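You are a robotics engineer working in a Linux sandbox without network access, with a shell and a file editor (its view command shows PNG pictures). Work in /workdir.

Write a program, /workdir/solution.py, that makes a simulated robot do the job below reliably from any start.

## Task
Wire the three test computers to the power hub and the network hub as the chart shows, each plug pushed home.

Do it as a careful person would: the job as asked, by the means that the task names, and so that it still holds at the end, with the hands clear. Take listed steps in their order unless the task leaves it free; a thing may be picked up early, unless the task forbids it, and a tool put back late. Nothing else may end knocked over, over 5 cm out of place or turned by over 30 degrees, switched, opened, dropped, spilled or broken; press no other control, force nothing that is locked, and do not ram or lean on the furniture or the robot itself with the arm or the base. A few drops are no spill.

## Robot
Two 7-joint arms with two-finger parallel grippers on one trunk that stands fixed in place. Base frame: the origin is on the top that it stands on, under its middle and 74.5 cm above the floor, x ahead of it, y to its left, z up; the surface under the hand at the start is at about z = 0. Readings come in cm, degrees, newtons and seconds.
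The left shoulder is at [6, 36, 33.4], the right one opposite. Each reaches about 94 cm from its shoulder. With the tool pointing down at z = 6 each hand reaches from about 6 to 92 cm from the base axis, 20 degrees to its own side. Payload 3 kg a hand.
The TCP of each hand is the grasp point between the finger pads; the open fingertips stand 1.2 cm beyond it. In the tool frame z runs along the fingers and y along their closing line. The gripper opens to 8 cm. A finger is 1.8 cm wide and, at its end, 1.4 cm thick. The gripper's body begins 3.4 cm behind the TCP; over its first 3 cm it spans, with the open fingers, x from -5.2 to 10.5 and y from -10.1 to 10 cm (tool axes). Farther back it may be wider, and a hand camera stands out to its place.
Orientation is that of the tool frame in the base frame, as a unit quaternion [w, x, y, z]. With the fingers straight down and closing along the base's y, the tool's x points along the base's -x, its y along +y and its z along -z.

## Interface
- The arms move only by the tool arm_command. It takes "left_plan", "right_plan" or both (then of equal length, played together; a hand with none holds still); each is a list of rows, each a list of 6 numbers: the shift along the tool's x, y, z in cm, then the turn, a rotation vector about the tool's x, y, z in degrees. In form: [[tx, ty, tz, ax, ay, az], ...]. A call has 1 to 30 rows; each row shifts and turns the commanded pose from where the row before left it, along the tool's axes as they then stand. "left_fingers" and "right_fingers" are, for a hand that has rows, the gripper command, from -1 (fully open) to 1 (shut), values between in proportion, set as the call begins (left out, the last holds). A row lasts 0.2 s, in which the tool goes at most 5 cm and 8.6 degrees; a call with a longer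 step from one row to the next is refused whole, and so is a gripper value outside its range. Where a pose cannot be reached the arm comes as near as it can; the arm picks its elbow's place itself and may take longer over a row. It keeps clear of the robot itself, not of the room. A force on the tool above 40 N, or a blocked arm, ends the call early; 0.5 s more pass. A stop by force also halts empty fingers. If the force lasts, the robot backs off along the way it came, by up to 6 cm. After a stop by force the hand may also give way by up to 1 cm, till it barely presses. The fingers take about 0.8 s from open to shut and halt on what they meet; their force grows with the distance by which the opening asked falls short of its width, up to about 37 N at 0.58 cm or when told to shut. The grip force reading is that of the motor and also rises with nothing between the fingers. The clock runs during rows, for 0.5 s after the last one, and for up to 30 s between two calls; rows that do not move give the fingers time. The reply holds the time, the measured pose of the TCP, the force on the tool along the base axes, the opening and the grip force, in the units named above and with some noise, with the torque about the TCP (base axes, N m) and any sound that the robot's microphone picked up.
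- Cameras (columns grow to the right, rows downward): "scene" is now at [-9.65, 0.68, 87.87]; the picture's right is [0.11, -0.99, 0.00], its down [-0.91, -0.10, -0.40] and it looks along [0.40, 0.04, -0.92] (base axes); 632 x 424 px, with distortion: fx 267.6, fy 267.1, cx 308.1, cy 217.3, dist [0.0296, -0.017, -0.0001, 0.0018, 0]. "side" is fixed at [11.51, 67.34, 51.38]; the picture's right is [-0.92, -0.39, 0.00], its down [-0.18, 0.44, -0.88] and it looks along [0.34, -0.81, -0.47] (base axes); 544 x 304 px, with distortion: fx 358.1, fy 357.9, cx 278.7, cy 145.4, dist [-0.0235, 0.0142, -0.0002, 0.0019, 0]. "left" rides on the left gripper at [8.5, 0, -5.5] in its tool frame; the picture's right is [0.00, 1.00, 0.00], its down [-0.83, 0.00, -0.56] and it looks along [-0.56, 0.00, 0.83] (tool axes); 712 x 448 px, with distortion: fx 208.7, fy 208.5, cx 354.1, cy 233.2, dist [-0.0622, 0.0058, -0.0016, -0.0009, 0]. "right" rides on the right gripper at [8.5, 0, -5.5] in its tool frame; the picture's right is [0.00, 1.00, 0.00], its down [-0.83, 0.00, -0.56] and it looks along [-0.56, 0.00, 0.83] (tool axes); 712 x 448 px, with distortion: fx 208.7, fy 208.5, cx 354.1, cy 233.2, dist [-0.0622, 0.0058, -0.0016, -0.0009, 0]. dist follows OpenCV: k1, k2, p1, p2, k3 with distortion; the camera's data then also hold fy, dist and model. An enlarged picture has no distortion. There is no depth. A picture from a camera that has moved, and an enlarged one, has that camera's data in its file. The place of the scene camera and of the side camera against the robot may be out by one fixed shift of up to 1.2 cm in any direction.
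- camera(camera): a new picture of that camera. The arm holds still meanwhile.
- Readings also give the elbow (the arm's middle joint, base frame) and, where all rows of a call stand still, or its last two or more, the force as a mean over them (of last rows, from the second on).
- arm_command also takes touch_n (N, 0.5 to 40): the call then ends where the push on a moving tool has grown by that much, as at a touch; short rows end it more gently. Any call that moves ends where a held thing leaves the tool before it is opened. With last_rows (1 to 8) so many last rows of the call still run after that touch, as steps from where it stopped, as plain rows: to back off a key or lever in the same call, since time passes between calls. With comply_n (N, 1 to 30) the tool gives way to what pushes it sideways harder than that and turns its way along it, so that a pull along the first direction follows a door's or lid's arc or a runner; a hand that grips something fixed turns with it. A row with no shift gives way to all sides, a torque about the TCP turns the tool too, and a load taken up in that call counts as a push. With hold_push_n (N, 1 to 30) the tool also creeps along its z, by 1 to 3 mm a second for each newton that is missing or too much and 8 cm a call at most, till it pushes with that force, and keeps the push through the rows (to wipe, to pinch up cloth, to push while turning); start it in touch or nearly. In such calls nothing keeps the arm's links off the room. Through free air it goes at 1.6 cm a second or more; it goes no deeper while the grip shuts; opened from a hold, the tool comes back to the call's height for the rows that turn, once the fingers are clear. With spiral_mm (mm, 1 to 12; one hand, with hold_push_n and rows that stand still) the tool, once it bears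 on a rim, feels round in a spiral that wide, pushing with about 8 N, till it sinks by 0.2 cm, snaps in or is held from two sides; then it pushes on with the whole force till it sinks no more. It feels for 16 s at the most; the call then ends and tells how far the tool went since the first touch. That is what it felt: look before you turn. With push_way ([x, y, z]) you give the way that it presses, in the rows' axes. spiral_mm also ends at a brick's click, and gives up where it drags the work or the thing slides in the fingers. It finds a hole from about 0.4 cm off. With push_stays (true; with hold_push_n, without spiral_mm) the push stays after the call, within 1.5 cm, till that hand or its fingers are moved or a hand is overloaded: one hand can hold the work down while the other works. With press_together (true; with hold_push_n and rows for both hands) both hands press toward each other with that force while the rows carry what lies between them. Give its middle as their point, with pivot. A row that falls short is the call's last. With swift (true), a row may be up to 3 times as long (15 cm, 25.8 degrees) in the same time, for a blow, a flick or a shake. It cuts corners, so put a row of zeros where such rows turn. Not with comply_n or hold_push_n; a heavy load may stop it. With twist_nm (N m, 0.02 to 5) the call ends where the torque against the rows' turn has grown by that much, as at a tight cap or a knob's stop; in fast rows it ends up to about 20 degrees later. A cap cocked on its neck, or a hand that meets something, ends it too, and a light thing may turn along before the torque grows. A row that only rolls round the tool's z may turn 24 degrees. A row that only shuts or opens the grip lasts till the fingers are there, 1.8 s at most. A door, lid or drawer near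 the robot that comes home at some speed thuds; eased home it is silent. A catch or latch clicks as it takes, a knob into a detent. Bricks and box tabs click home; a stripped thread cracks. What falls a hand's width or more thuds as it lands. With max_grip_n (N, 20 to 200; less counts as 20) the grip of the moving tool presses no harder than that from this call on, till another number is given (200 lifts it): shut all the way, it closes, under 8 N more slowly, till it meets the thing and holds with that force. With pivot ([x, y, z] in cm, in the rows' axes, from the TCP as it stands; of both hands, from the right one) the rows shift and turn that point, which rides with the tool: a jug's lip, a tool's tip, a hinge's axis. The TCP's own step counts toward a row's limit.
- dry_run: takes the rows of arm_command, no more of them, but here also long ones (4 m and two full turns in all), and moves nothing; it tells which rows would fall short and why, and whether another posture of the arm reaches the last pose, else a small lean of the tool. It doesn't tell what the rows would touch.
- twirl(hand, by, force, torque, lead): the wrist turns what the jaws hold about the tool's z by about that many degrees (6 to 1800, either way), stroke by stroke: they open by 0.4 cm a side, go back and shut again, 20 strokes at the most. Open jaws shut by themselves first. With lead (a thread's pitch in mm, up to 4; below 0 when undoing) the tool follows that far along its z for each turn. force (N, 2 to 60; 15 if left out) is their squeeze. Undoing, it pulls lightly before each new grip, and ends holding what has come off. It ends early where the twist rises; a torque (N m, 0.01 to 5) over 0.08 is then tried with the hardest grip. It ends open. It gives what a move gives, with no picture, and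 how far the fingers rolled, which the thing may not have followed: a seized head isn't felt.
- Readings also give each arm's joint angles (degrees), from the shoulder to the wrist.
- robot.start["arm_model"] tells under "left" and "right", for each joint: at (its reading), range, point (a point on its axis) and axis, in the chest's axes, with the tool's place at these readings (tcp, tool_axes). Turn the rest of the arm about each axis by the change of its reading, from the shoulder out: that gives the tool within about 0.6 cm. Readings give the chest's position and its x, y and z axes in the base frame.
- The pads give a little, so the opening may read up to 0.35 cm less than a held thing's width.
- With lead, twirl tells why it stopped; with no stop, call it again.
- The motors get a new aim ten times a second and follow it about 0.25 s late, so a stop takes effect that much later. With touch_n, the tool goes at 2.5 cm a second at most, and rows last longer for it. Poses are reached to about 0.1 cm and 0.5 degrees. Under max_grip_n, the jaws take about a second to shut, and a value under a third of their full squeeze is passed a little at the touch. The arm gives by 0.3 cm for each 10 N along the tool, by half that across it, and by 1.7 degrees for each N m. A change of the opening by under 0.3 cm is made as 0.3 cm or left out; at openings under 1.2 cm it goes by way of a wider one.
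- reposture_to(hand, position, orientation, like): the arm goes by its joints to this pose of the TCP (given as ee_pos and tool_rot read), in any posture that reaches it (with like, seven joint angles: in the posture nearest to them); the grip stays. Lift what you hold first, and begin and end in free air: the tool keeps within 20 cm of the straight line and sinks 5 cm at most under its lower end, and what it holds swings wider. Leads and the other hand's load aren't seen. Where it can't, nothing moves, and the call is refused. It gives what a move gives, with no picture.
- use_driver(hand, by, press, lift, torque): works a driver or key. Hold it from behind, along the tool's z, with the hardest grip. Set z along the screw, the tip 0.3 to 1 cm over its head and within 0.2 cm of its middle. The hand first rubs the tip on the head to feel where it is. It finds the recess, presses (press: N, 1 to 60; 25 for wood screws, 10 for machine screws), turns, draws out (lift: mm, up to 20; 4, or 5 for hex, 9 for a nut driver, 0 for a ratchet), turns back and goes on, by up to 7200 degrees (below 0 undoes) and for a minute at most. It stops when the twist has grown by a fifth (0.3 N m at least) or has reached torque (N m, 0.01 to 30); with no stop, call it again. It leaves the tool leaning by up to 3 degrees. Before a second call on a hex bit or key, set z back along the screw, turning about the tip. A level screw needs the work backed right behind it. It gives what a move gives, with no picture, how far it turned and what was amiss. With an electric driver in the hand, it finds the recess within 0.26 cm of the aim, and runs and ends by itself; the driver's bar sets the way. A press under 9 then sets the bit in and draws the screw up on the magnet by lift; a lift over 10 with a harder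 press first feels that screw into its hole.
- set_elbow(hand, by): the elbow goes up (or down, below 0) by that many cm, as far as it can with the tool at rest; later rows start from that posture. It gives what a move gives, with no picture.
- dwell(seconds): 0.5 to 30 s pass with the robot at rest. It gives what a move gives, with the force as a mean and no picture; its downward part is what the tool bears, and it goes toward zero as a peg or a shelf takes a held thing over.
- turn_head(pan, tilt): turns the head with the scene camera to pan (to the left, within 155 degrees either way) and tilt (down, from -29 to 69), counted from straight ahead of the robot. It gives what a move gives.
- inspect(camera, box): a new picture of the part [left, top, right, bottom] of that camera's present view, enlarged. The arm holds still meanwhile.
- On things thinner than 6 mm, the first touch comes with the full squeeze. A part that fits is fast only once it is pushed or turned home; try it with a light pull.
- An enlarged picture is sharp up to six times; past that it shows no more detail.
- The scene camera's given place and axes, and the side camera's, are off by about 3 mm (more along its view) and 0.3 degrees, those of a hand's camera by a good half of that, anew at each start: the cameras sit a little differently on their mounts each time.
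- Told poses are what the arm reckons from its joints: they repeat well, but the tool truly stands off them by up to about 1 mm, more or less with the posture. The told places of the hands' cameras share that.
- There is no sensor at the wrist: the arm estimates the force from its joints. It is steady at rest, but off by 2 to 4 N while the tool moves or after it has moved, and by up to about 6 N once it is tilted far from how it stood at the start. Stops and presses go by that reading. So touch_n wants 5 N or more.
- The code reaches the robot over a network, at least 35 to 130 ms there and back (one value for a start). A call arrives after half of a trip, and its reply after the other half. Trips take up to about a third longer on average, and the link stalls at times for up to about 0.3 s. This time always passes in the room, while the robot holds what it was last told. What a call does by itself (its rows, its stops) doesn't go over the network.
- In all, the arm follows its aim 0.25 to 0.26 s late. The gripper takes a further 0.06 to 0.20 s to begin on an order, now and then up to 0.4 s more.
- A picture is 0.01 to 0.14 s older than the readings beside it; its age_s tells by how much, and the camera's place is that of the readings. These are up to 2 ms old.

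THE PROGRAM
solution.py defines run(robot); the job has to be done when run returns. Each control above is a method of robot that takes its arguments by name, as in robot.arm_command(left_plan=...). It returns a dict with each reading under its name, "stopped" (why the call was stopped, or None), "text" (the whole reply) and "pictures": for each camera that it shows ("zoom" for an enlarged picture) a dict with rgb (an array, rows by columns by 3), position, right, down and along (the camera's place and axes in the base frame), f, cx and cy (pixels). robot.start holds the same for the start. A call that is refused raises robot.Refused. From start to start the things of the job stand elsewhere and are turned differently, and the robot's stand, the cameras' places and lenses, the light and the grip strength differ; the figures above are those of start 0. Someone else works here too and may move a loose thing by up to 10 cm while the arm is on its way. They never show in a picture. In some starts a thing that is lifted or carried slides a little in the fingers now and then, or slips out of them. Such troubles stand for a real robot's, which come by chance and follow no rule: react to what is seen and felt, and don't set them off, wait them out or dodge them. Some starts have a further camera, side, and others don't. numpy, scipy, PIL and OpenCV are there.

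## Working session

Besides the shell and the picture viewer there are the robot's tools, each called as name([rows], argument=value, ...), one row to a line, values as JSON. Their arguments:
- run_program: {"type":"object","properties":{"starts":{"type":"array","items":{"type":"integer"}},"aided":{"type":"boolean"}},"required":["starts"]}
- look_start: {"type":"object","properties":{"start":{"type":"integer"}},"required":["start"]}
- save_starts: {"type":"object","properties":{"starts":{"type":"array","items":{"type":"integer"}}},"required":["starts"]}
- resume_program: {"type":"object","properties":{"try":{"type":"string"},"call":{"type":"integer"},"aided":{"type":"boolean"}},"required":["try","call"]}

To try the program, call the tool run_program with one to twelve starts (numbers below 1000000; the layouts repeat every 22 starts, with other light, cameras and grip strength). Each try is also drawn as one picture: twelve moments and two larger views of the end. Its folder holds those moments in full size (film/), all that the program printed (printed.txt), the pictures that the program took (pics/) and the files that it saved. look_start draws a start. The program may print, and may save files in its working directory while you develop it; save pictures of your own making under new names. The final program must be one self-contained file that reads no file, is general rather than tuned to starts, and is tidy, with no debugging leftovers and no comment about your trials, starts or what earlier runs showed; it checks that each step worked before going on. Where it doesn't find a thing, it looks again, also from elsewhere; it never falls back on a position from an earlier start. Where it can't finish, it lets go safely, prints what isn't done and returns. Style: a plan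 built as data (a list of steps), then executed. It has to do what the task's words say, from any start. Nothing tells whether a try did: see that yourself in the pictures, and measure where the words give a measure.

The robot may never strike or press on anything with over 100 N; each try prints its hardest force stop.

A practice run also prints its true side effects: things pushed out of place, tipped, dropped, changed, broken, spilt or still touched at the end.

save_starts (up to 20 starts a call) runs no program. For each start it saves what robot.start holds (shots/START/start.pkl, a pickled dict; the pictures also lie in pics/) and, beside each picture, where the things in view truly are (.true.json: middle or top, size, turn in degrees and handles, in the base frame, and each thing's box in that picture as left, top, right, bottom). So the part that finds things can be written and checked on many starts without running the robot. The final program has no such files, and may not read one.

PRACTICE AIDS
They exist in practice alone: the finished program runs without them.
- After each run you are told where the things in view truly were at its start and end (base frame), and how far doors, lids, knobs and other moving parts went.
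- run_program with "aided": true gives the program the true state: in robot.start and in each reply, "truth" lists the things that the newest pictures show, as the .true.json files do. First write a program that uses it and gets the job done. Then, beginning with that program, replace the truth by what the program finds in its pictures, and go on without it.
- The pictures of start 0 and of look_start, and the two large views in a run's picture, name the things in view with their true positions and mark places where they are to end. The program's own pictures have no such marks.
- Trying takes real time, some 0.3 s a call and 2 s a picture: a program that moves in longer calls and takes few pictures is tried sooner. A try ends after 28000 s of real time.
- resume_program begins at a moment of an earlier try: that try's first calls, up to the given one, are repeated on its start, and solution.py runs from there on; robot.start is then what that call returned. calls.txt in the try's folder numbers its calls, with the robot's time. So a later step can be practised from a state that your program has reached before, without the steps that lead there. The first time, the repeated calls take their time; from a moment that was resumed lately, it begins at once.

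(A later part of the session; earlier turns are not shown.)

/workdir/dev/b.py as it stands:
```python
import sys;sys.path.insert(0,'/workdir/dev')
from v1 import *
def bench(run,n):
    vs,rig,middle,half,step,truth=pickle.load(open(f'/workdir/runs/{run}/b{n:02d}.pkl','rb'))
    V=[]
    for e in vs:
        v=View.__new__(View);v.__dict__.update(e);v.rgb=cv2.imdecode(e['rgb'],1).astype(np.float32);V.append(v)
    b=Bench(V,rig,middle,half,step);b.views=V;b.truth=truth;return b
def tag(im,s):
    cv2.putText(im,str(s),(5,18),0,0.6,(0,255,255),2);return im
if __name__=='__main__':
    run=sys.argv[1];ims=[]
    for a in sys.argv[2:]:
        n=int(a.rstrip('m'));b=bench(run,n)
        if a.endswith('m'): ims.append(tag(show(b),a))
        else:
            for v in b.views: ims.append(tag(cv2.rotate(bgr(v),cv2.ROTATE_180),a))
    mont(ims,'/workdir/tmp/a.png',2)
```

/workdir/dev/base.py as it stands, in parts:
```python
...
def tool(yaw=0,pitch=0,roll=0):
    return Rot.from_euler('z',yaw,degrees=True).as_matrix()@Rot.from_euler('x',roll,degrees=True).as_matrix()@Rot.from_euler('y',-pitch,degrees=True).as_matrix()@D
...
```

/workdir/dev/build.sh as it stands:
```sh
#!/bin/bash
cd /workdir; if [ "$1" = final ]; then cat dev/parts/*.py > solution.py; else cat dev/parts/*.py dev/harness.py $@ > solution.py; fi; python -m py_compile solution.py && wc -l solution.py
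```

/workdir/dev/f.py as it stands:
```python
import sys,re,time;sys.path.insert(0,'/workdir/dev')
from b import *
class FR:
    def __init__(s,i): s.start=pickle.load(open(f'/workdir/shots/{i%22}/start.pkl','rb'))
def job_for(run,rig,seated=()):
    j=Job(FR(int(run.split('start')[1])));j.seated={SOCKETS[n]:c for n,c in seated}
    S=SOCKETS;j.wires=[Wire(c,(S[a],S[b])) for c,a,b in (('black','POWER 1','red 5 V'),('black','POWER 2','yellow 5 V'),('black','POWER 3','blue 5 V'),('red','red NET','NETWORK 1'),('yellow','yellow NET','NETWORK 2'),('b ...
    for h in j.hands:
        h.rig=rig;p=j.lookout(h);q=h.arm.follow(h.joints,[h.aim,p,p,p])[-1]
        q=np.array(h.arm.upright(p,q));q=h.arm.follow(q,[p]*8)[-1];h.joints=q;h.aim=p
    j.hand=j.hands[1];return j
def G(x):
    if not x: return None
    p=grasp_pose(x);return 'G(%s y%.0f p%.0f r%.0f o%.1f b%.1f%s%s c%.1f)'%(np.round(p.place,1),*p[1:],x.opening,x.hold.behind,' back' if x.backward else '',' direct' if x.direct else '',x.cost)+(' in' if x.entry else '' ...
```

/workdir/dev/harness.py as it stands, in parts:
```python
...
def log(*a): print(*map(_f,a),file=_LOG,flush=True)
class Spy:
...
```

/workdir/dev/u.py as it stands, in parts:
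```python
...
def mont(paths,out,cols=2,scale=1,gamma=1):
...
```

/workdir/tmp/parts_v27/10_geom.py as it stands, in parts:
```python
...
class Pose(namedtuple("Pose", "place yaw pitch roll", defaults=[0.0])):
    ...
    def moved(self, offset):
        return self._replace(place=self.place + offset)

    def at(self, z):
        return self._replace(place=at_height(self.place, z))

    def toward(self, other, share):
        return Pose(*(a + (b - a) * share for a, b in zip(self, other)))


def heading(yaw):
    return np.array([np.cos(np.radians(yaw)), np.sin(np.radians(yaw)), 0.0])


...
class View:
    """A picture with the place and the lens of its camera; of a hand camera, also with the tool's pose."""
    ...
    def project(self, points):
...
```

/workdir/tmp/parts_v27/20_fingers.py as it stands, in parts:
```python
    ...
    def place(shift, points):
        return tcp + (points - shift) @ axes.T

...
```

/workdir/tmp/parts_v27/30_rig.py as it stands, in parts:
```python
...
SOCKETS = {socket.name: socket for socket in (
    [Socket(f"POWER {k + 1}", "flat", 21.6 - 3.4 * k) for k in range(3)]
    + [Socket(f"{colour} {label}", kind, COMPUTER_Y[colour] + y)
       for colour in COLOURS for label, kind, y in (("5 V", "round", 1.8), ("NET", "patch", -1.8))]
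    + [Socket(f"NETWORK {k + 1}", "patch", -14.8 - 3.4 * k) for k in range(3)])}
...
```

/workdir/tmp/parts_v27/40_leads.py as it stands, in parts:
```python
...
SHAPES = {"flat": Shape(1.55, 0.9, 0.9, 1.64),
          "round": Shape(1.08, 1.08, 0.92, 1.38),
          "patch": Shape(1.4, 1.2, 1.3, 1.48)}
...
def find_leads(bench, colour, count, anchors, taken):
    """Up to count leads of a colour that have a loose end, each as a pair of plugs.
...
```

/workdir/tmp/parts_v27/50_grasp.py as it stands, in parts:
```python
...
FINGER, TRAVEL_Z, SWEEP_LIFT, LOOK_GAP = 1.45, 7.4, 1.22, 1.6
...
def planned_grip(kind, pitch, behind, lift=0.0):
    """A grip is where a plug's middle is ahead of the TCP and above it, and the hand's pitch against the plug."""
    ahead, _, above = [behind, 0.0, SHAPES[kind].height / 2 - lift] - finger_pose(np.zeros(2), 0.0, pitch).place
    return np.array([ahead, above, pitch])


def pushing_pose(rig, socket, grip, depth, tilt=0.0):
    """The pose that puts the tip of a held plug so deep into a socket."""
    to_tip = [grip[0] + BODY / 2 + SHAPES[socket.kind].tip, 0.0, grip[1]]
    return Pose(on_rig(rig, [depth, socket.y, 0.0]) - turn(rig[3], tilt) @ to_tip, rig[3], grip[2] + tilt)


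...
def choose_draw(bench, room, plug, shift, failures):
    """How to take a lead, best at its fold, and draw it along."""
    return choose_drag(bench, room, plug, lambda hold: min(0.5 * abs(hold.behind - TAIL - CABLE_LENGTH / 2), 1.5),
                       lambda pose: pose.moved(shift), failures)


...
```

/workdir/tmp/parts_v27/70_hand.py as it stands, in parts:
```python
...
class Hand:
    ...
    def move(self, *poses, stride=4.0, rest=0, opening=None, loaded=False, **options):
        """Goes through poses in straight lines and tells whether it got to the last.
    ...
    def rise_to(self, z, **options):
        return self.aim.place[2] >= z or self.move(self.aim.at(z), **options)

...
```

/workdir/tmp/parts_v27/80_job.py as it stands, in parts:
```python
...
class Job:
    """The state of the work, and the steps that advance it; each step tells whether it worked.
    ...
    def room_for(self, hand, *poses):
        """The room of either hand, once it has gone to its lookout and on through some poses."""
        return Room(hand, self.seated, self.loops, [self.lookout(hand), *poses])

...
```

View /workdir/tmp/a.png

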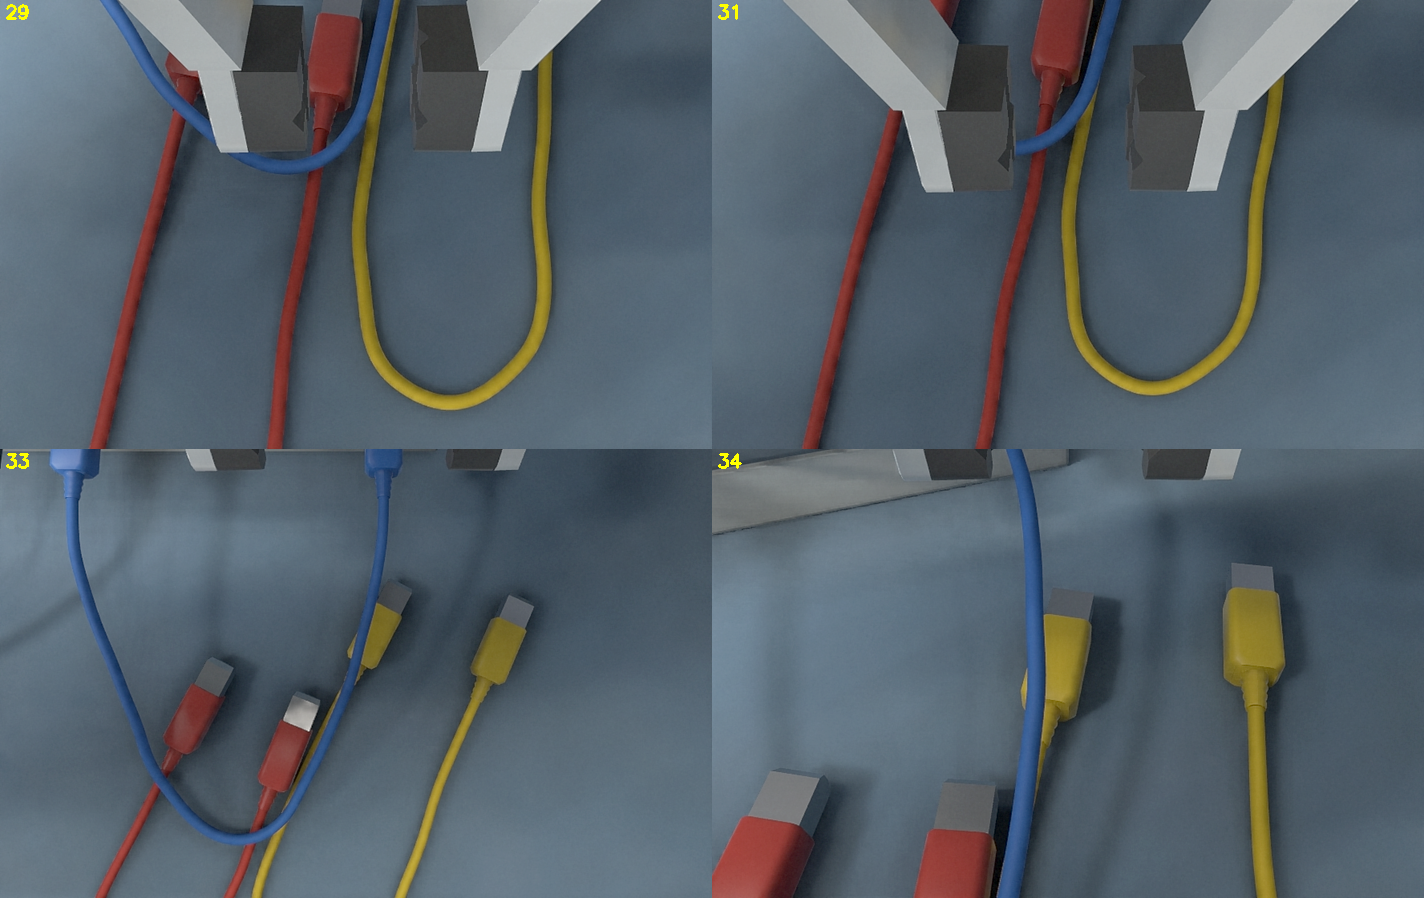

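```bash
cd /workdir; cat > tmp/t29.py <<'E'
import re,glob
for d in sorted(glob.glob('/workdir/runs/03[4-9]*')+glob.glob('/workdir/runs/04*')):
    try: L=[re.sub(r'\s+',' ',l.strip()).replace('[ ','[').replace(' ]',']') for l in open(d+'/log.txt')]
    except: continue
    ends=[];hooked=False;ch='';pops=[];sw=0
    for s in L:
        if 'loose_ends' in s:
            if ch and (hooked or pops): print(d.split('/')[-1],'HOOKED' if hooked else '      ','swings',sw,ch[:130],pops)
            ends=re.findall(r'E\(<.*?> (.*?) t\S+ (\w+)\)',s);ch='';hooked=False;pops=[]
        if 'connect' in s: sw=0
        if 'choose_swing' in s and ' L ' in s: sw+=1
        if 'chosen' in s: ch=s;hooked=any(h=='True' and n in s for n,h in ends)
        if 'pop' in s and 'heard' in s: pops.append(s); ch=ch or 'drag'
E
python tmp/t29.py
cat > tmp/t30.py <<'E'
import sys;sys.path.insert(0,'/workdir/dev')
from f import *
run='049_start238';b=bench(run,1);j=job_for(run,b.rig)
lead=find_leads(b,'yellow',1,[],{})[0]
for ang in (-45,-30,-15,0,15,30,45):
  for n in (8,6,4):
    shift=-n*heading(ang)
    print(ang,n,np.round(shift[:2],1),[(h.name[0],k,G(g)) for h in j.hands for k,p in enumerate(lead) if (g:=choose_draw(b,j.room_for(h),p,shift,[]))])
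print(lead[0].xy,lead[1].xy,np.round(lead[0].cable[::4],1).tolist())
E
python tmp/t30.py
```

```text
036_start106 HOOKED swings 1 #289 chosen <red patch [19.7 -30.1] y168 s0.42 w0.43> G([20. -30.1 1.5] y-192 p12 r0 o2.2 b0.0 direct c0.2) red NET left []
036_start106 HOOKED swings 3 #319 chosen <red patch [31.7 -34.9] y-11 s1.00 w1.40> G([31.4 -34.9 1.5] y-11 p12 r-0 o2.2 b0.0 direct c0.2) red NET left []
036_start106 HOOKED swings 5 #353 chosen <red patch [31. -29.] y11 s0.96 w1.49> G([21.1 -29.7 1.6] y-22 p-22 r-0 o2.0 b10.3 c7.1) in[0.1 0.3] red NET left []
036_start128        swings 0 #336 chosen <red patch [36.2 -26.6] y58 s0.80 w0.34> G([30.9 -34.7 1.5] y34 p12 r0 o2.1 b9.3 c9.9) in[0.5 -0.7] red NET left ['heard#355 pop [31.8 -18.02 36.36]']
040_start172 HOOKED swings 2 #332 chosen <red patch [29.2 0.7] y55 s0.79 w0.55> G([29.1 0.7 1.6] y55 p-4 r-5 o2.2 b0.0 direct c1.3) in[-0.7 0.5] NETWORK 1 left []
040_start172        swings 0 #362 chosen <red patch [27.4 -9.6] y67 s1.00 w1.65> G([27.4 -9.7 1.4] y77 p-4 r0 o2.8 b0.0 direct c0.8) in[-0.6 0.1] leave red NET ['heard#426 pop [31.92 -17.46 35.42]']
040_start172        swings 0 #583 chosen <red patch [30.8 -6.4] y147 s0.89 w1.34> G([31.9 -11.7 1.6] y-133 p-30 r-0 o2.0 b6.8 back c10.8) in[-0.7 1.] red NET l ['heard#593 pop [29.87 -14.4 2.15]']
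041_start194 HOOKED swings 1 #379 chosen <black flat [36.4 5.4] y70 s0.38 w1.65> G([30.4 -1.2 1.5] y15 p12 r0 o2.4 b9.3 c12.2) leave POWER 3 right []
041_start194 HOOKED swings 0 #405 chosen <black flat [36.3 4.7] y68 s0.91 w1.75> G([29. -2.1 1.5] y24 p12 r0 o2.4 b10.3 c12.5) leave POWER 3 left ['heard#413 pop [28.28 -3.5 2.11]']
042_start108        swings 0 #311 chosen <black flat [29. -1.6] y4 s0.86 w1.70> G([28.8 -1.6 1.4] y4 p4 r0 o2.5 b0.0 direct c0.0) in[-0. -0.] leave POWER 3 lef ['heard#325 pop [34.83 7.86 7.55]']
042_start111        swings 0 #517 chosen <black flat [37.1 -2.1] y58 s0.70 w1.44> G([36.9 -2.1 1.6] y42 p4 r-5 o2.9 b0.0 direct c1.0) red 5 V right ['heard#545 snap, pop [43.86 -2.18 4.46]', 'heard#546 pop [42.05 -2.12 4.41]']
042_start115 HOOKED swings 3 #397 chosen <yellow patch [34. -29.8] y-71 s0.92 w1.40> G([28.8 -20.7 1.5] y-30 p12 r-0 o2.4 b10.3 c7.1) yellow NET left []
042_start115 HOOKED swings 4 #417 chosen <yellow patch [35.4 -27.6] y-52 s0.94 w1.35> G([29.5 -21.4 1.5] y-25 p12 r-0 o2.4 b8.3 c6.0) yellow NET left []
042_start115 HOOKED swings 5 #437 chosen <yellow patch [35.9 -23.5] y-18 s0.84 w1.39> G([30.5 -21.8 1.5] y-13 p12 r-0 o2.0 b5.3 c5.1) leave yellow NET left []
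042_start122 HOOKED swings 1 #325 chosen <red patch [36.9 -45.3] y-4 s1.00 w1.45> G([36.8 -45.3 1.6] y-4 p-4 r5 o2.3 b0.0 direct c0.9) red NET right []
042_start122 HOOKED swings 1 #375 chosen <yellow patch [35.3 -43.1] y-3 s1.00 w1.50> G([34.6 -43.1 1.7] y-3 p-10 r5 o2.3 b0.7 direct c2.5) in[0.9 0.5] yellow N []
044_start113 HOOKED swings 2 #458 chosen <yellow patch [25.9 -21.6] y9 s0.96 w1.45> G([25.7 -21.7 1.4] y9 p4 r0 o2.3 b0.0 direct c0.9) in[0.4 -0.5] yellow NET  []
044_start114 HOOKED swings 0 #294 chosen <black round [37.3 12.3] y36 s0.96 w1.15> G([36.9 12.1 1.5] y28 p20 r0 o2.3 b0.0 direct c0.4) yellow 5 V right []
044_start114 HOOKED swings 2 #486 chosen <yellow patch [37.6 -34.5] y-52 s0.92 w1.44> G([36.8 -33.6 1.5] y-42 p20 r-0 o2.6 b0.7 direct c2.5) in[-0.2 -1.1] NETW []
044_start133        swings 0 #113 chosen <black flat [34.7 12.1] y49 s0.96 w1.60> G([27.7 5.8 1.4] y48 p4 r0 o2.0 b9.3 c6.5) in[-0.9 0.8] POWER 1 right ['heard#129 pop, thud [36.75 -13. 36.42]']
044_start133        swings 2 drag ['heard#346 pop [33.57 -15.02 3.9]']
044_start133 HOOKED swings 0 #507 chosen <black flat [30.9 10.3] y70 s0.99 w1.59> G([30.9 10.1 1.4] y70 p4 r0 o2.4 b0.0 direct c0.0) POWER 2 right []
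049_start137 HOOKED swings 3 #390 chosen <yellow patch [34.3 -29.8] y-69 s0.91 w1.40> G([29. -20.9 1.4] y-43 p4 r-0 o2.0 b10.3 c6.1) yellow NET left []
049_start137 HOOKED swings 5 #431 chosen <yellow patch [29.7 -20.3] y33 s1.00 w1.45> G([29.6 -20.5 1.4] y33 p4 r0 o2.3 b0.0 direct c0.7) in[0. -0.] leave yello []
049_start144 HOOKED swings 1 #336 chosen <red patch [37. -45.6] y-6 s1.00 w1.44> G([36.9 -45.6 1.4] y-6 p-4 r-0 o2.3 b0.0 direct c0.2) red NET right []
049_start144 HOOKED swings 1 #400 chosen <yellow patch [35.6 -42.7] y5 s1.00 w1.54> G([34.9 -42.7 1.5] y5 p-10 r0 o2.4 b0.7 direct c2.6) in[1.5 -0.2] yellow NE []
049_start146 HOOKED swings 0 #231 chosen <yellow patch [32. -28.6] y-27 s0.70 w0.94> G([31.7 -28.5 1.4] y-17 p4 r-0 o2.6 b0.0 direct c1.5) in[-0.4 -1.1] yellow ['heard#238 pop [34.57 -8.84 7.42]', 'heard#249 pop [31.9 -7.84 36.46]']
049_start146 HOOKED swings 2 #376 chosen <red patch [30.3 -18.8] y-3 s1.00 w1.45> G([30.1 -18.8 1.4] y-3 p4 r-0 o2.3 b0.0 direct c0.0) red NET left []
049_start146 HOOKED swings 1 #557 chosen <blue patch [31.6 -13.4] y92 s0.98 w1.30> G([31.4 -13.7 1.8] y-268 p4 r-10 o2.2 b0.0 direct c1.0) leave NETWORK 3 left []
049_start146 HOOKED swings 1 #581 chosen <blue patch [29.3 -15.3] y121 s1.00 w1.25> G([29.3 -15.6 1.6] y-239 p4 r-5 o2.2 b0.0 direct c0.9) NETWORK 3 left []
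049_start146 HOOKED swings 1 #596 chosen <blue patch [29.3 -15.3] y122 s1.00 w1.30> G([29.3 -15.4 1.4] y-228 p-4 r0 o2.6 b0.0 direct c3.6) NETWORK 3 left []
049_start146 HOOKED swings 2 #675 chosen <blue patch [30.7 -20.4] y152 s1.00 w1.25> G([30.7 -20.5 1.4] y-208 p-4 r0 o2.2 b0.0 direct c1.8) in[0.4 0.8] NETWORK  []
049_start146 HOOKED swings 3 #695 chosen <blue patch [30.7 -20.] y143 s1.00 w1.30> G([30.7 -20. 1.4] y-207 p-4 r0 o2.6 b0.0 direct c3.8) in[-0.3 0.1] NETWORK 3 []
049_start146        swings 0 #720 chosen <blue patch [27.5 -19.2] y-83 s0.54 w0.75> G([27.5 -19.1 1.4] y-83 p-4 r-0 o2.2 b0.0 direct c1.6) in[1.5 0.2] blue NET ['heard#725 pop [29.04 -18.92 2.92]']
049_start153 HOOKED swings 2 #241 chosen <red patch [27.7 -18.7] y-48 s1.00 w1.45> G([27.6 -18.5 1.4] y-48 p4 r-0 o2.3 b0.0 direct c0.5) in[-0. -0.4] red NET l []
049_start153 HOOKED swings 2 #338 chosen <yellow patch [26.2 -20.7] y36 s0.96 w1.45> G([26. -20.9 1.4] y36 p4 r0 o2.3 b0.0 direct c0.6) in[0.3 -0.5] yellow NET []
049_start155 HOOKED swings 2 #417 chosen <black round [34.9 5.2] y83 s0.99 w1.10> G([34.8 4.7 1.5] y75 p20 r0 o2.2 b0.0 direct c0.4) yellow 5 V right []
049_start155 HOOKED swings 2 #442 chosen <black round [34.4 5.6] y84 s0.98 w1.10> G([34.4 5.5 1.4] y92 p-4 r0 o2.2 b0.0 direct c0.3) yellow 5 V right []
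-45 8 [-5.7  5.7] [('r', 1, 'G([ 35.9 -48.4   1.6] y21 p-22 r0 o2.4 b4.3 c2.3) leave')]
-45 6 [-4.2  4.2] [('r', 1, 'G([ 35.8 -48.5   1.5] y33 p-16 r0 o2.0 b4.3 c1.9) leave')]
-45 4 [-2.8  2.8] [('r', 0, 'G([ 33.3 -44.8   1.6] y-3 p-22 r-0 o3.4 b4.3 c4.3) leave'), ('r', 1, 'G([ 35.8 -48.5   1.5] y33 p-16 r0 o2.0 b4.3 c1.9) leave')]
-30 8 [-6.9  4. ] []
-30 6 [-5.2  3. ] [('r', 1, 'G([ 35.9 -48.4   1.6] y33 p-22 r0 o2.0 b4.3 c2.0) leave')]
-30 4 [-3.5  2. ] [('r', 0, 'G([ 33.3 -44.8   1.6] y-3 p-22 r-0 o3.4 b4.3 c4.3) leave'), ('r', 1, 'G([ 35.8 -48.5   1.5] y33 p-16 r0 o2.0 b4.3 c1.9) leave')]
-15 8 [-7.7  2.1] []
-15 6 [-5.8  1.6] [('r', 1, 'G([ 35.9 -48.4   1.6] y33 p-22 r0 o2.0 b4.3 c2.0) leave')]
-15 4 [-3.9  1. ] [('r', 1, 'G([ 35.8 -48.5   1.5] y33 p-16 r0 o2.0 b4.3 c1.9) leave')]
0 8 [-8. -0.] [('r', 1, 'G([ 35.9 -48.5   1.6] y9 p-22 r0 o2.8 b4.3 c3.0) leave')]
0 6 [-6. -0.] [('r', 1, 'G([ 35.9 -48.4   1.6] y33 p-22 r0 o2.0 b4.3 c2.0) leave')]
0 4 [-4. -0.] [('r', 0, 'G([ 33.3 -44.8   1.6] y-3 p-22 r-0 o3.4 b4.3 c4.3) leave'), ('r', 1, 'G([ 35.8 -48.5   1.5] y33 p-16 r0 o2.0 b4.3 c1.9) leave')]
15 8 [-7.7 -2.1] []
15 6 [-5.8 -1.6] [('r', 1, 'G([ 35.8 -48.5   1.5] y33 p-16 r0 o2.0 b4.3 c1.9) leave')]
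15 4 [-3.9 -1. ] [('r', 0, 'G([ 33.3 -44.8   1.6] y-3 p-22 r-0 o3.4 b4.3 c4.3) leave'), ('r', 1, 'G([ 35.7 -48.5   1.5] y33 p-10 r0 o2.0 b4.3 c1.8) leave')]
30 8 [-6.9 -4. ] []
30 6 [-5.2 -3. ] [('r', 0, 'G([ 33.3 -44.8   1.6] y-3 p-22 r-0 o3.4 b4.3 c4.3) leave')]
30 4 [-3.5 -2. ] [('r', 0, 'G([ 33.4 -44.6   1.6] y33 p-30 r0 o2.0 b4.3 c2.2) leave'), ('r', 1, 'G([ 35.7 -48.5   1.5] y57 p-10 r0 o2.8 b4.3 c2.8) leave')]
45 8 [-5.7 -5.7] [('r', 0, 'G([ 33.4 -44.6   1.6] y33 p-30 r0 o2.0 b4.3 c2.2) leave')]
45 6 [-4.2 -4.2] [('r', 0, 'G([ 33.3 -44.7   1.6] y33 p-22 r0 o2.0 b4.3 c2.0) leave')]
45 4 [-2.8 -2.8] [('r', 0, 'G([ 33.3 -44.7   1.6] y33 p-22 r0 o2.0 b4.3 c2.0) leave')]
[ 36.601 -42.383] [ 39.331 -46.198] [[34.8, -43.7], [33.1, -44.8], [31.4, -45.9], [29.7, -46.9], [28.0, -48.0], [26.4, -49.2], [24.9, -50.5], [24.2, -52.3], [25.2, -53.9], [27.1, -54.4], [28.9, -53.6], [30.5, -52.3], [32.1, -51.2], [33.6, -49.9], [35.3, -48.8], [37.0, -47.7]]
```

```bash
cd /workdir; cat > tmp/x1.py <<'E'

def run(robot):
    raw=robot;robot=Spy(robot)
    robot.start={**robot.start,'pictures':{n:robot.camera(camera=n)['pictures'][n] for n in('left','right')}}
    job=Job(robot)
    for h in job.hands: h.rig=np.array([40.45,-7.0,4.16,0.0])
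    job.hand=h=job.hands[1]
    s=SOCKETS['yellow NET'];grip=planned_grip('patch',4,0.0)
    ready=pushing_pose(h.rig,s,grip,-LOOK_GAP);ready=ready.at(max(TRAVEL_Z,ready.place[2]+1.2))
    h.rise_to(TRAVEL_Z,stride=1.5);robot.camera(camera='left')
    aside=ready.moved(-1.5*heading(0))._replace(yaw=ready.yaw+55)
    h.move(h.aim.toward(aside,0.15)._replace(yaw=aside.yaw),stride=1.5,rest=1);robot.camera(camera='left')
    a=h.aim;n=int(np.linalg.norm(aside.place-a.place)/0.5)
    for k in range(1,n+1):
        h.move(a.toward(aside,k/n),stride=0.5,loaded=True);print(k,h.tcp,_S['force'],job.sounds)
        if k%8==0 or job.sounds: robot.camera(camera='left');robot.camera(camera='scene')
        if job.sounds: break
E
dev/build.sh tmp/x1.py; grep -m2 calibrate runs/049_start146/log.txt
```

```text
2272 solution.py
  #9 calibrate right -> True [40.49 -7.01  4.14  0.12] [-0.05  0.01  0.01]
  #19 calibrate left -> True [40.47 -7.03  4.13 -0.03] [ 0.05  0.02 -0.33]
```

resume_program(try="049_start146", call=236)

```text
start 146: the program ran to its end; ended at 460 s after 45 calls; force stops 0; side effects: rig plug lan1 is still touched; rig lead blue is still touched; picture: runs/050_start146/film.png
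truly, at the start (base frame, cm): power lead middle [28.9, 24.8, 0.3]; flat power plug middle [38.4, 21.5, 0.5], turned -122.0 degrees; round power plug middle [36.0, 17.6, 0.6], turned -122.0 degrees; power lead middle [24.1, 10.5, 0.3]; flat power plug middle [34.2, 10.9, 0.5], turned -101.0 degrees; round power plug middle [33.4, 6.4, 0.6], turned -101.0 degrees; power lead middle [18.6, -3.5, 0.4]; flat power plug middle [28.5, -1.2, 0.5], turned -90.0 degrees; round power plug middle [28.3, -6.0, 0.6], turned -90.0 degrees; red patch lead middle [18.6, -18.5, 0.3]; red patch plug middle [28.8, -20.3, 0.6], turned -113.0 degrees; red patch plug middle [27.0, -24.6, 0.6], turned -113.0 degrees; yellow patch lead middle [29.3, -30.7, 0.3]; yellow patch plug middle [39.2, -33.6, 0.6], turned -119.0 degrees; yellow patch plug middle [36.9, -37.6, 0.6], turned -119.0 degrees; blue patch lead middle [20.6, -8.2, 0.3]
truly, at the end (base frame, cm): power lead middle [22.3, 23.7, 0.3]; flat power plug middle [32.2, 22.9, 0.5], turned -110.0 degrees; round power plug middle [29.6, 15.4, 0.6], turned -130.0 degrees; power lead middle [21.1, 10.2, 0.3]; flat power plug middle [31.5, 11.5, 0.5], turned -98.0 degrees; round power plug middle [30.1, 6.3, 0.6], turned -93.0 degrees; power lead middle [31.1, -2.7, 2.8]; flat power plug middle [39.2, 7.8, 4.2], turned -90.0 degrees; round power plug middle [39.2, -13.2, 4.2], turned -90.0 degrees; red patch lead middle [18.7, -18.7, 0.3]; red patch plug middle [28.6, -20.8, 0.6], turned -117.0 degrees; red patch plug middle [27.1, -24.6, 0.6], turned -112.0 degrees; yellow patch lead middle [27.4, -21.6, 2.3]; yellow patch plug middle [34.4, -9.4, 6.3], turned -35.0 degrees; yellow patch plug middle [34.2, -34.1, 0.6], turned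 -138.0 degrees; blue patch lead middle [35.1, -14.1, 5.3]
1 [ 32.24 -25.09   7.41] [1.4, -4.5, -0.5] []
2 [ 32.29 -24.58   7.41] [0.5, -5.7, -0.2] []
3 [ 32.36 -24.18   7.41] [0.8, -3.5, 0.1] []
4 [ 32.42 -23.57   7.4 ] [3.5, -3.5, -0.9] []
5 [ 32.5  -23.03   7.37] [3.0, -4.9, 0.5] []
6 [ 32.6  -22.58   7.43] [1.0, -4.4, -1.0] []
7 [ 32.66 -22.06   7.37] [-0.1, -3.9, -0.8] []
8 [ 32.68 -21.58   7.3 ] [1.3, -5.6, -1.2] []
9 [ 32.72 -21.07   7.4 ] [-0.4, -3.7, -1.5] []
10 [ 32.75 -20.53   7.34] [1.8, -5.0, -0.6] []
11 [ 32.88 -20.05   7.32] [1.1, -4.9, 0.1] []
12 [ 32.86 -19.47   7.3 ] [0.9, -3.9, 0.0] []
13 [ 33.05 -18.97   7.3 ] [-0.5, -3.6, 0.7] []
14 [ 33.1  -18.46   7.25] [-0.5, -4.5, -0.5] []
15 [ 33.15 -17.86   7.33] [1.0, -4.3, 1.1] []
16 [ 33.21 -17.37   7.28] [0.6, -2.5, -1.3] []
17 [ 33.29 -16.88   7.28] [1.1, -4.2, 0.6] []
18 [ 33.34 -16.38   7.27] [-0.4, -3.1, 0.2] []
19 [ 33.39 -15.94   7.35] [2.0, -5.7, -0.7] []
20 [ 33.47 -15.47   7.28] [1.3, -6.1, -0.7] []
21 [ 33.57 -14.94   7.29] [0.0, -5.1, -1.5] []
22 [ 33.63 -14.33   7.22] [-0.9, -6.0, -0.6] []
23 [ 33.71 -13.83   7.25] [0.1, -3.9, -0.2] []
24 [ 33.81 -13.26   7.16] [-1.4, -5.4, -0.9] []
25 [ 33.84 -12.85   7.22] [1.1, -6.7, -1.0] []
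26 [ 33.9  -12.33   7.27] [0.7, -6.9, -0.1] []
27 [ 34.01 -11.95   7.3 ] [0.5, -10.9, -1.6] []
28 [ 34.07 -11.47   7.3 ] [0.1, -11.5, -0.6] []
29 [ 34.14 -11.04   7.33] [0.2, -12.7, -0.5] []
30 [ 34.23 -10.51   7.28] [2.5, -12.2, -1.6] []
31 [34.27 -9.64  7.12] [1.0, -3.2, -0.4] ['pop']
```

```bash
cd /workdir; python - <<'E'
import cv2,glob,numpy as np
fs=sorted(glob.glob('/workdir/runs/050_start146/pics/*_left.png'))[-7:]
print(fs)
ims=[cv2.rotate(cv2.imread(f)[120:448,150:560],cv2.ROTATE_180) for f in fs]
ims=[cv2.resize(i,None,fx=1.15,fy=1.15) for i in ims]
while len(ims)<8: ims.append(np.zeros_like(ims[0]))
cv2.imwrite('/workdir/tmp/a.png',np.vstack([np.hstack(ims[:4]),np.hstack(ims[4:])]))
E
```

```text
['/workdir/runs/050_start146/pics/277_left.png', '/workdir/runs/050_start146/pics/280_left.png', '/workdir/runs/050_start146/pics/282_left.png', '/workdir/runs/050_start146/pics/292_left.png', '/workdir/runs/050_start146/pics/302_left.png', '/workdir/runs/050_start146/pics/312_left.png', '/workdir/runs/050_start146/pics/321_left.png']
```

View /workdir/tmp/a.png

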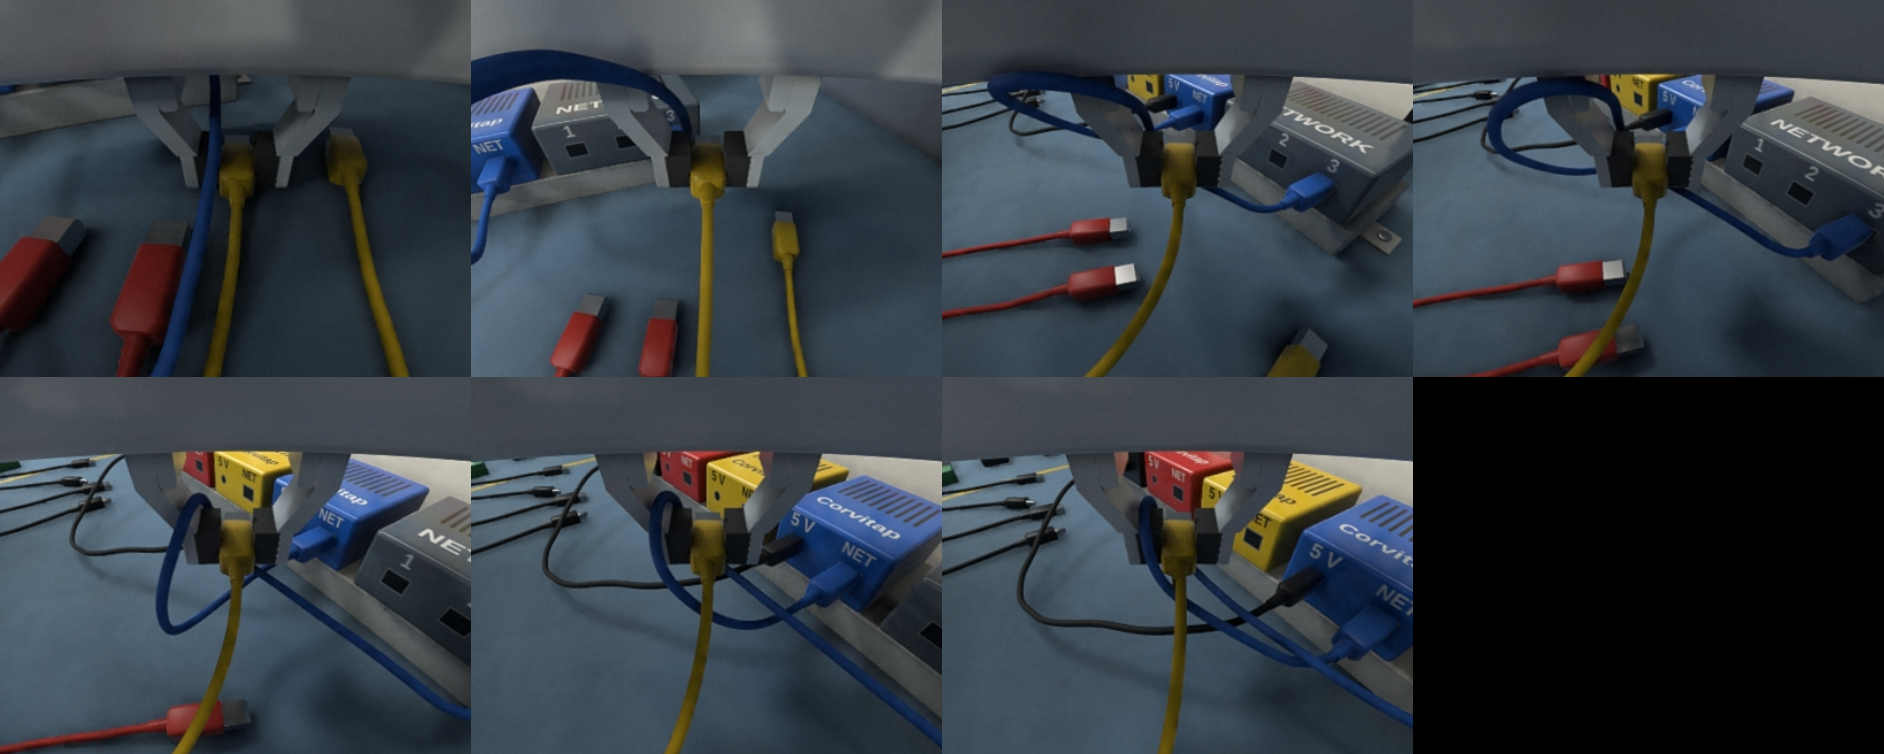

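```bash
cd /workdir; cat dev/parts/55_grip.py; cat > tmp/t31.py <<'E'
import sys,glob;sys.path.insert(0,'/workdir/dev')
from b import *
def load(f):
    vs,kind,pl,r=pickle.load(open(f,'rb'));V=[]
    for e in vs:
        v=View.__new__(View);v.__dict__.update(e);v.rgb=cv2.imdecode(e['rgb'],1).astype(np.float32);V.append(v)
    return V,kind
if __name__=='__main__':
    fs=['/workdir/runs/049_start146/g35.pkl']+sorted(glob.glob('/workdir/runs/042_start108/g*.pkl'))[5:9]+sorted(glob.glob('/workdir/runs/049_start153/g*.pkl'))[:1]
    ims=[]
    for f in fs:
        V,kind=load(f);v=V[0];im=bgr(v).copy();w=SHAPES[kind].width/2
        for s in(-1,1):
            for p in ([0.9,w+1.45,1.2],[0.9,w+1.45,-1.0],[0.9,w+0.9,-1.0],[1.05,w+2.7,-2.1],[1.05,w+1.5,-2.1],[1.05,w+2.7,-3.4],[1.05,w+1.5,-3.4]):
                uv=v.project(v.tcp+v.tool@(np.array(p)*[1,s,1]));cv2.circle(im,tuple(int(x) for x in uv),3,(0,255,0),-1)
        ims.append(tag(cv2.rotate(im,cv2.ROTATE_180),f[-22:]))
    mont(ims,'/workdir/tmp/a.png',2)
E
python tmp/t31.py; grep -n "#3[12][0-9] " runs/042_start108/log.txt | cut -c1-120; grep -n "grip" runs/042_start108/log.txt | cut -c1-40 | head -12
```

```text
# ------------------------------------------------------------------ how a plug sits in the fingers

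Section = namedtuple("Section", "x half_width half_height corner")
SECTIONS = {
    "patch": (Section(2.54, 0.58, 0.41, 0.03), Section(1.38, 0.72, 0.58, 0.28), Section(-1.02, 0.69, 0.63, 0.29)),
    "flat": (Section(2.18, 0.6, 0.22, 0.03), Section(1.36, 0.8, 0.45, 0.24), Section(-1.12, 0.77, 0.44, 0.37)),
    "round": (Section(2.22, 0.26, 0.26, 0.26), Section(1.31, 0.57, 0.54, 0.26), Section(-1.0, 0.52, 0.57, 0.26))}
SIGHT = 37.0


def section_edge(section, angles):
    """Points on the edge of a cross-section of a plug, at angles from its top, and the edge's direction there."""
    half = np.array([section.half_width, section.half_height])
    ways = half * np.stack([np.sin(np.radians(angles)), np.cos(np.radians(angles))], 1)
    points = 1.5 * ways
    for _ in range(8):
        out = points - np.clip(points, section.corner - half, half - section.corner)
        points = points - unit(ways) * (np.linalg.norm(out, axis=1, keepdims=True) - section.corner)
    return np.insert(points, 0, section.x, 1), np.cross(np.insert(unit(out), 0, 0.0, 1), [1.0, 0.0, 0.0])


def held_outline(kind):
    """The edges of a held plug that the hand's camera sees: 6 points on its tip, 10 on its brow and 12 on its heel."""
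    angles = np.linspace(-36, 36, 6), np.linspace(-46, 46, 10), np.outer([1, -1], np.linspace(80, 145, 6)).ravel()
    return [np.concatenate(part) for part in zip(*map(section_edge, SECTIONS[kind], angles))]


def edge_match(view, uv, ways, blur):
    """How clearly a picture of the hand has edges that run through pixels in given directions, from 0 to 1."""
    sigma = blur * view.pixels_per_cm(view.tcp)
    down, right = np.gradient(cv2.GaussianBlur(np.sqrt(view.rgb), (0, 0), sigma) * sigma, axis=(0, 1))
    slopes = np.dstack([(a * b).mean(-1) for a, b in ((right, right), (right, down), (down, down))])
    (x, y), (xx, xy, yy) = np.moveaxis(ways, -1, 0), np.moveaxis(sample(slopes.astype(np.float32), uv), -1, 0)
    across = np.sqrt(np.abs(y * y * xx - 2 * x * y * xy + x * x * yy))
    along = np.sqrt(np.abs(x * x * xx + 2 * x * y * xy + y * y * yy))
    step = np.maximum(across - along, 0) * view.holds(uv)
    return step / (step + 0.15)


def outline_match(views, kind, middles, axes, blur):
    """How well each point of a plug's outline shows in all of some like pictures, for many poses of the plug."""
    points, tangents = held_outline(kind)
    uv, on = (views[0].project(middles[:, None] + p @ np.swapaxes(axes, -1, -2))
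              for p in (points, points + 0.01 * tangents))
    match = np.min([edge_match(view, uv, unit(on - uv), blur) for view in views], 0)
    match[uv[:, 2, 1] < uv[:, 10, 1] + 3, :6] = 0.35
    return match


def grips_near(grip, far, across, pitches):
    """Grips that differ from one along the camera's line of sight, across it, and in pitch."""
    far, across, pitch = block(far, across, pitches).T
    middle = (grip[0] + 1j * grip[1]) * np.exp(1j * np.radians(pitch))
    middle += (far + 1j * across) * np.exp(1j * np.radians(grip[2] + pitch - SIGHT))
    return np.stack([middle.real, middle.imag, grip[2] + pitch], 1)


def measure_grip(views, kind, planned):
    """How a plug sits in the fingers (as planned if nearly so), from pictures with different backgrounds, or None."""
    grip, hand = planned, views[0].tool @ TOOL_DOWN
    pitches = np.arange(max(planned[2] - 24, -42), 49, 1.2) - planned[2]
    rounds = ((0.03, np.arange(-1.2, 1.21, 0.3), np.arange(-1.3, 1.7, 0.04), pitches),
              (0.02, np.arange(-0.8, 0.81, 0.1), np.arange(-0.2, 0.21, 0.02), np.arange(-8, 8.1, 0.66)),
              (0.015, np.arange(-0.2, 0.21, 0.05), np.arange(-0.04, 0.041, 0.01), np.arange(-2, 2.1, 0.33)))
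    for blur, *ranges in rounds:
        grips = grips_near(grip, *ranges)
        axes = hand @ Rotation.from_euler("y", grips[:, 2:], degrees=True).as_matrix()
        middles = views[0].tcp + axes[..., 0] * grips[:, :1] + axes[..., 2] * grips[:, 1:2]
        match = outline_match(views, kind, middles, axes, blur).mean(1)
        best = np.argmax(match - 0.02 * np.log1p(((grips - planned) / [0.15, 0.15, 3.0]) ** 2).sum(1))
        grip = grips[best]
    if match[best] < 0.45:
        return None
    return planned if (np.abs(grip - planned) < [0.3, 0.16, 2.8]).all() else grip


def sits_home(view, rig, socket):
    """Whether a picture from behind shows a plug at a socket that hides even the top of the socket's pale rim."""
    half, top = MOUTHS[socket.kind]
    lines = block([0.0], socket.y + half * np.linspace(-0.4, 0.4, 5), top + np.arange(-0.2, 0.31, 0.02))
    pale = cv2.GaussianBlur(view.rgb, (0, 0), 0.015 * view.pixels_per_cm(socket_place(rig, socket))).min(-1)
    pale = sample(np.log(pale + 8), view.project(on_rig(rig, lines))).reshape(5, -1).mean(0)
    middles = on_rig(rig, block(np.linspace(-0.25, 0.1, 12) - BODY / 2, socket.y + np.linspace(-0.12, 0.12, 9), [0.0]))
    heel = outline_match([view], socket.kind, middles, turn(rig[3]), 0.02)[:, 16:].mean(1)
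    return heel.max() > 0.35 and (pale[6:-6] - np.maximum(pale[:-12], pale[12:])).max() < 0.18
156:  #311 look_closely -> (B47 <black flat [29.  -1.6] y4 s0.86 w1.70>)
157:  #311 choose_grasp B47 L -> G([28.8 -1.6  1.4] y4 p4 r0 o2.5 b0.0 direct c0.0) in[-0. -0.] leave
158:  #311 chosen <black flat [29.  -1.6] y4 s0.86 w1.70> G([28.8 -1.6  1.4] y4 p4 r0 o2.5 b0.0 direct c0.0) in[-0. -0.]
159:  #313 still_there B48 -> True
160:      stop#318 touch [28.91 -1.61  1.54]
161:  #319 pick_up -> True (1.66) 0.37
163:      stop#323 touch [28.32 -1.6   1.65]
164:      heard#325 pop [34.83  7.86  7.55]
166:      stop#329 touch [36.58  7.8   6.42]
42:      grip 11 [ 0.22 -0.89  4.  ] [0.
53:      grip 15 [ 0.22 -0.99  4.  ] [0.
66:      grip 19 [ 0.5  -1.08 20.  ] [0.
77:      grip 23 [ 0.22 -1.1   4.  ] [0.
81:      grip 24 [ 0.22 -1.1   4.  ] [0.
95:      grip 28 [ 0.92 -0.77  4.  ] [0.
106:      grip 32 [ 0.22 -0.87  4.  ] [0
130:      regrip 40 [ 0.22 -0.77  4.  ] 
134:      grip 41 [ 0.08 -0.97  0.09] [0
148:      grip 45 [ 0.22 -0.77  4.  ] [0
165:      grip 49 [ 0.22 -1.12  4.  ] [0
248:      grip 85 [ 0.22 -1.05  4.  ] [0
```

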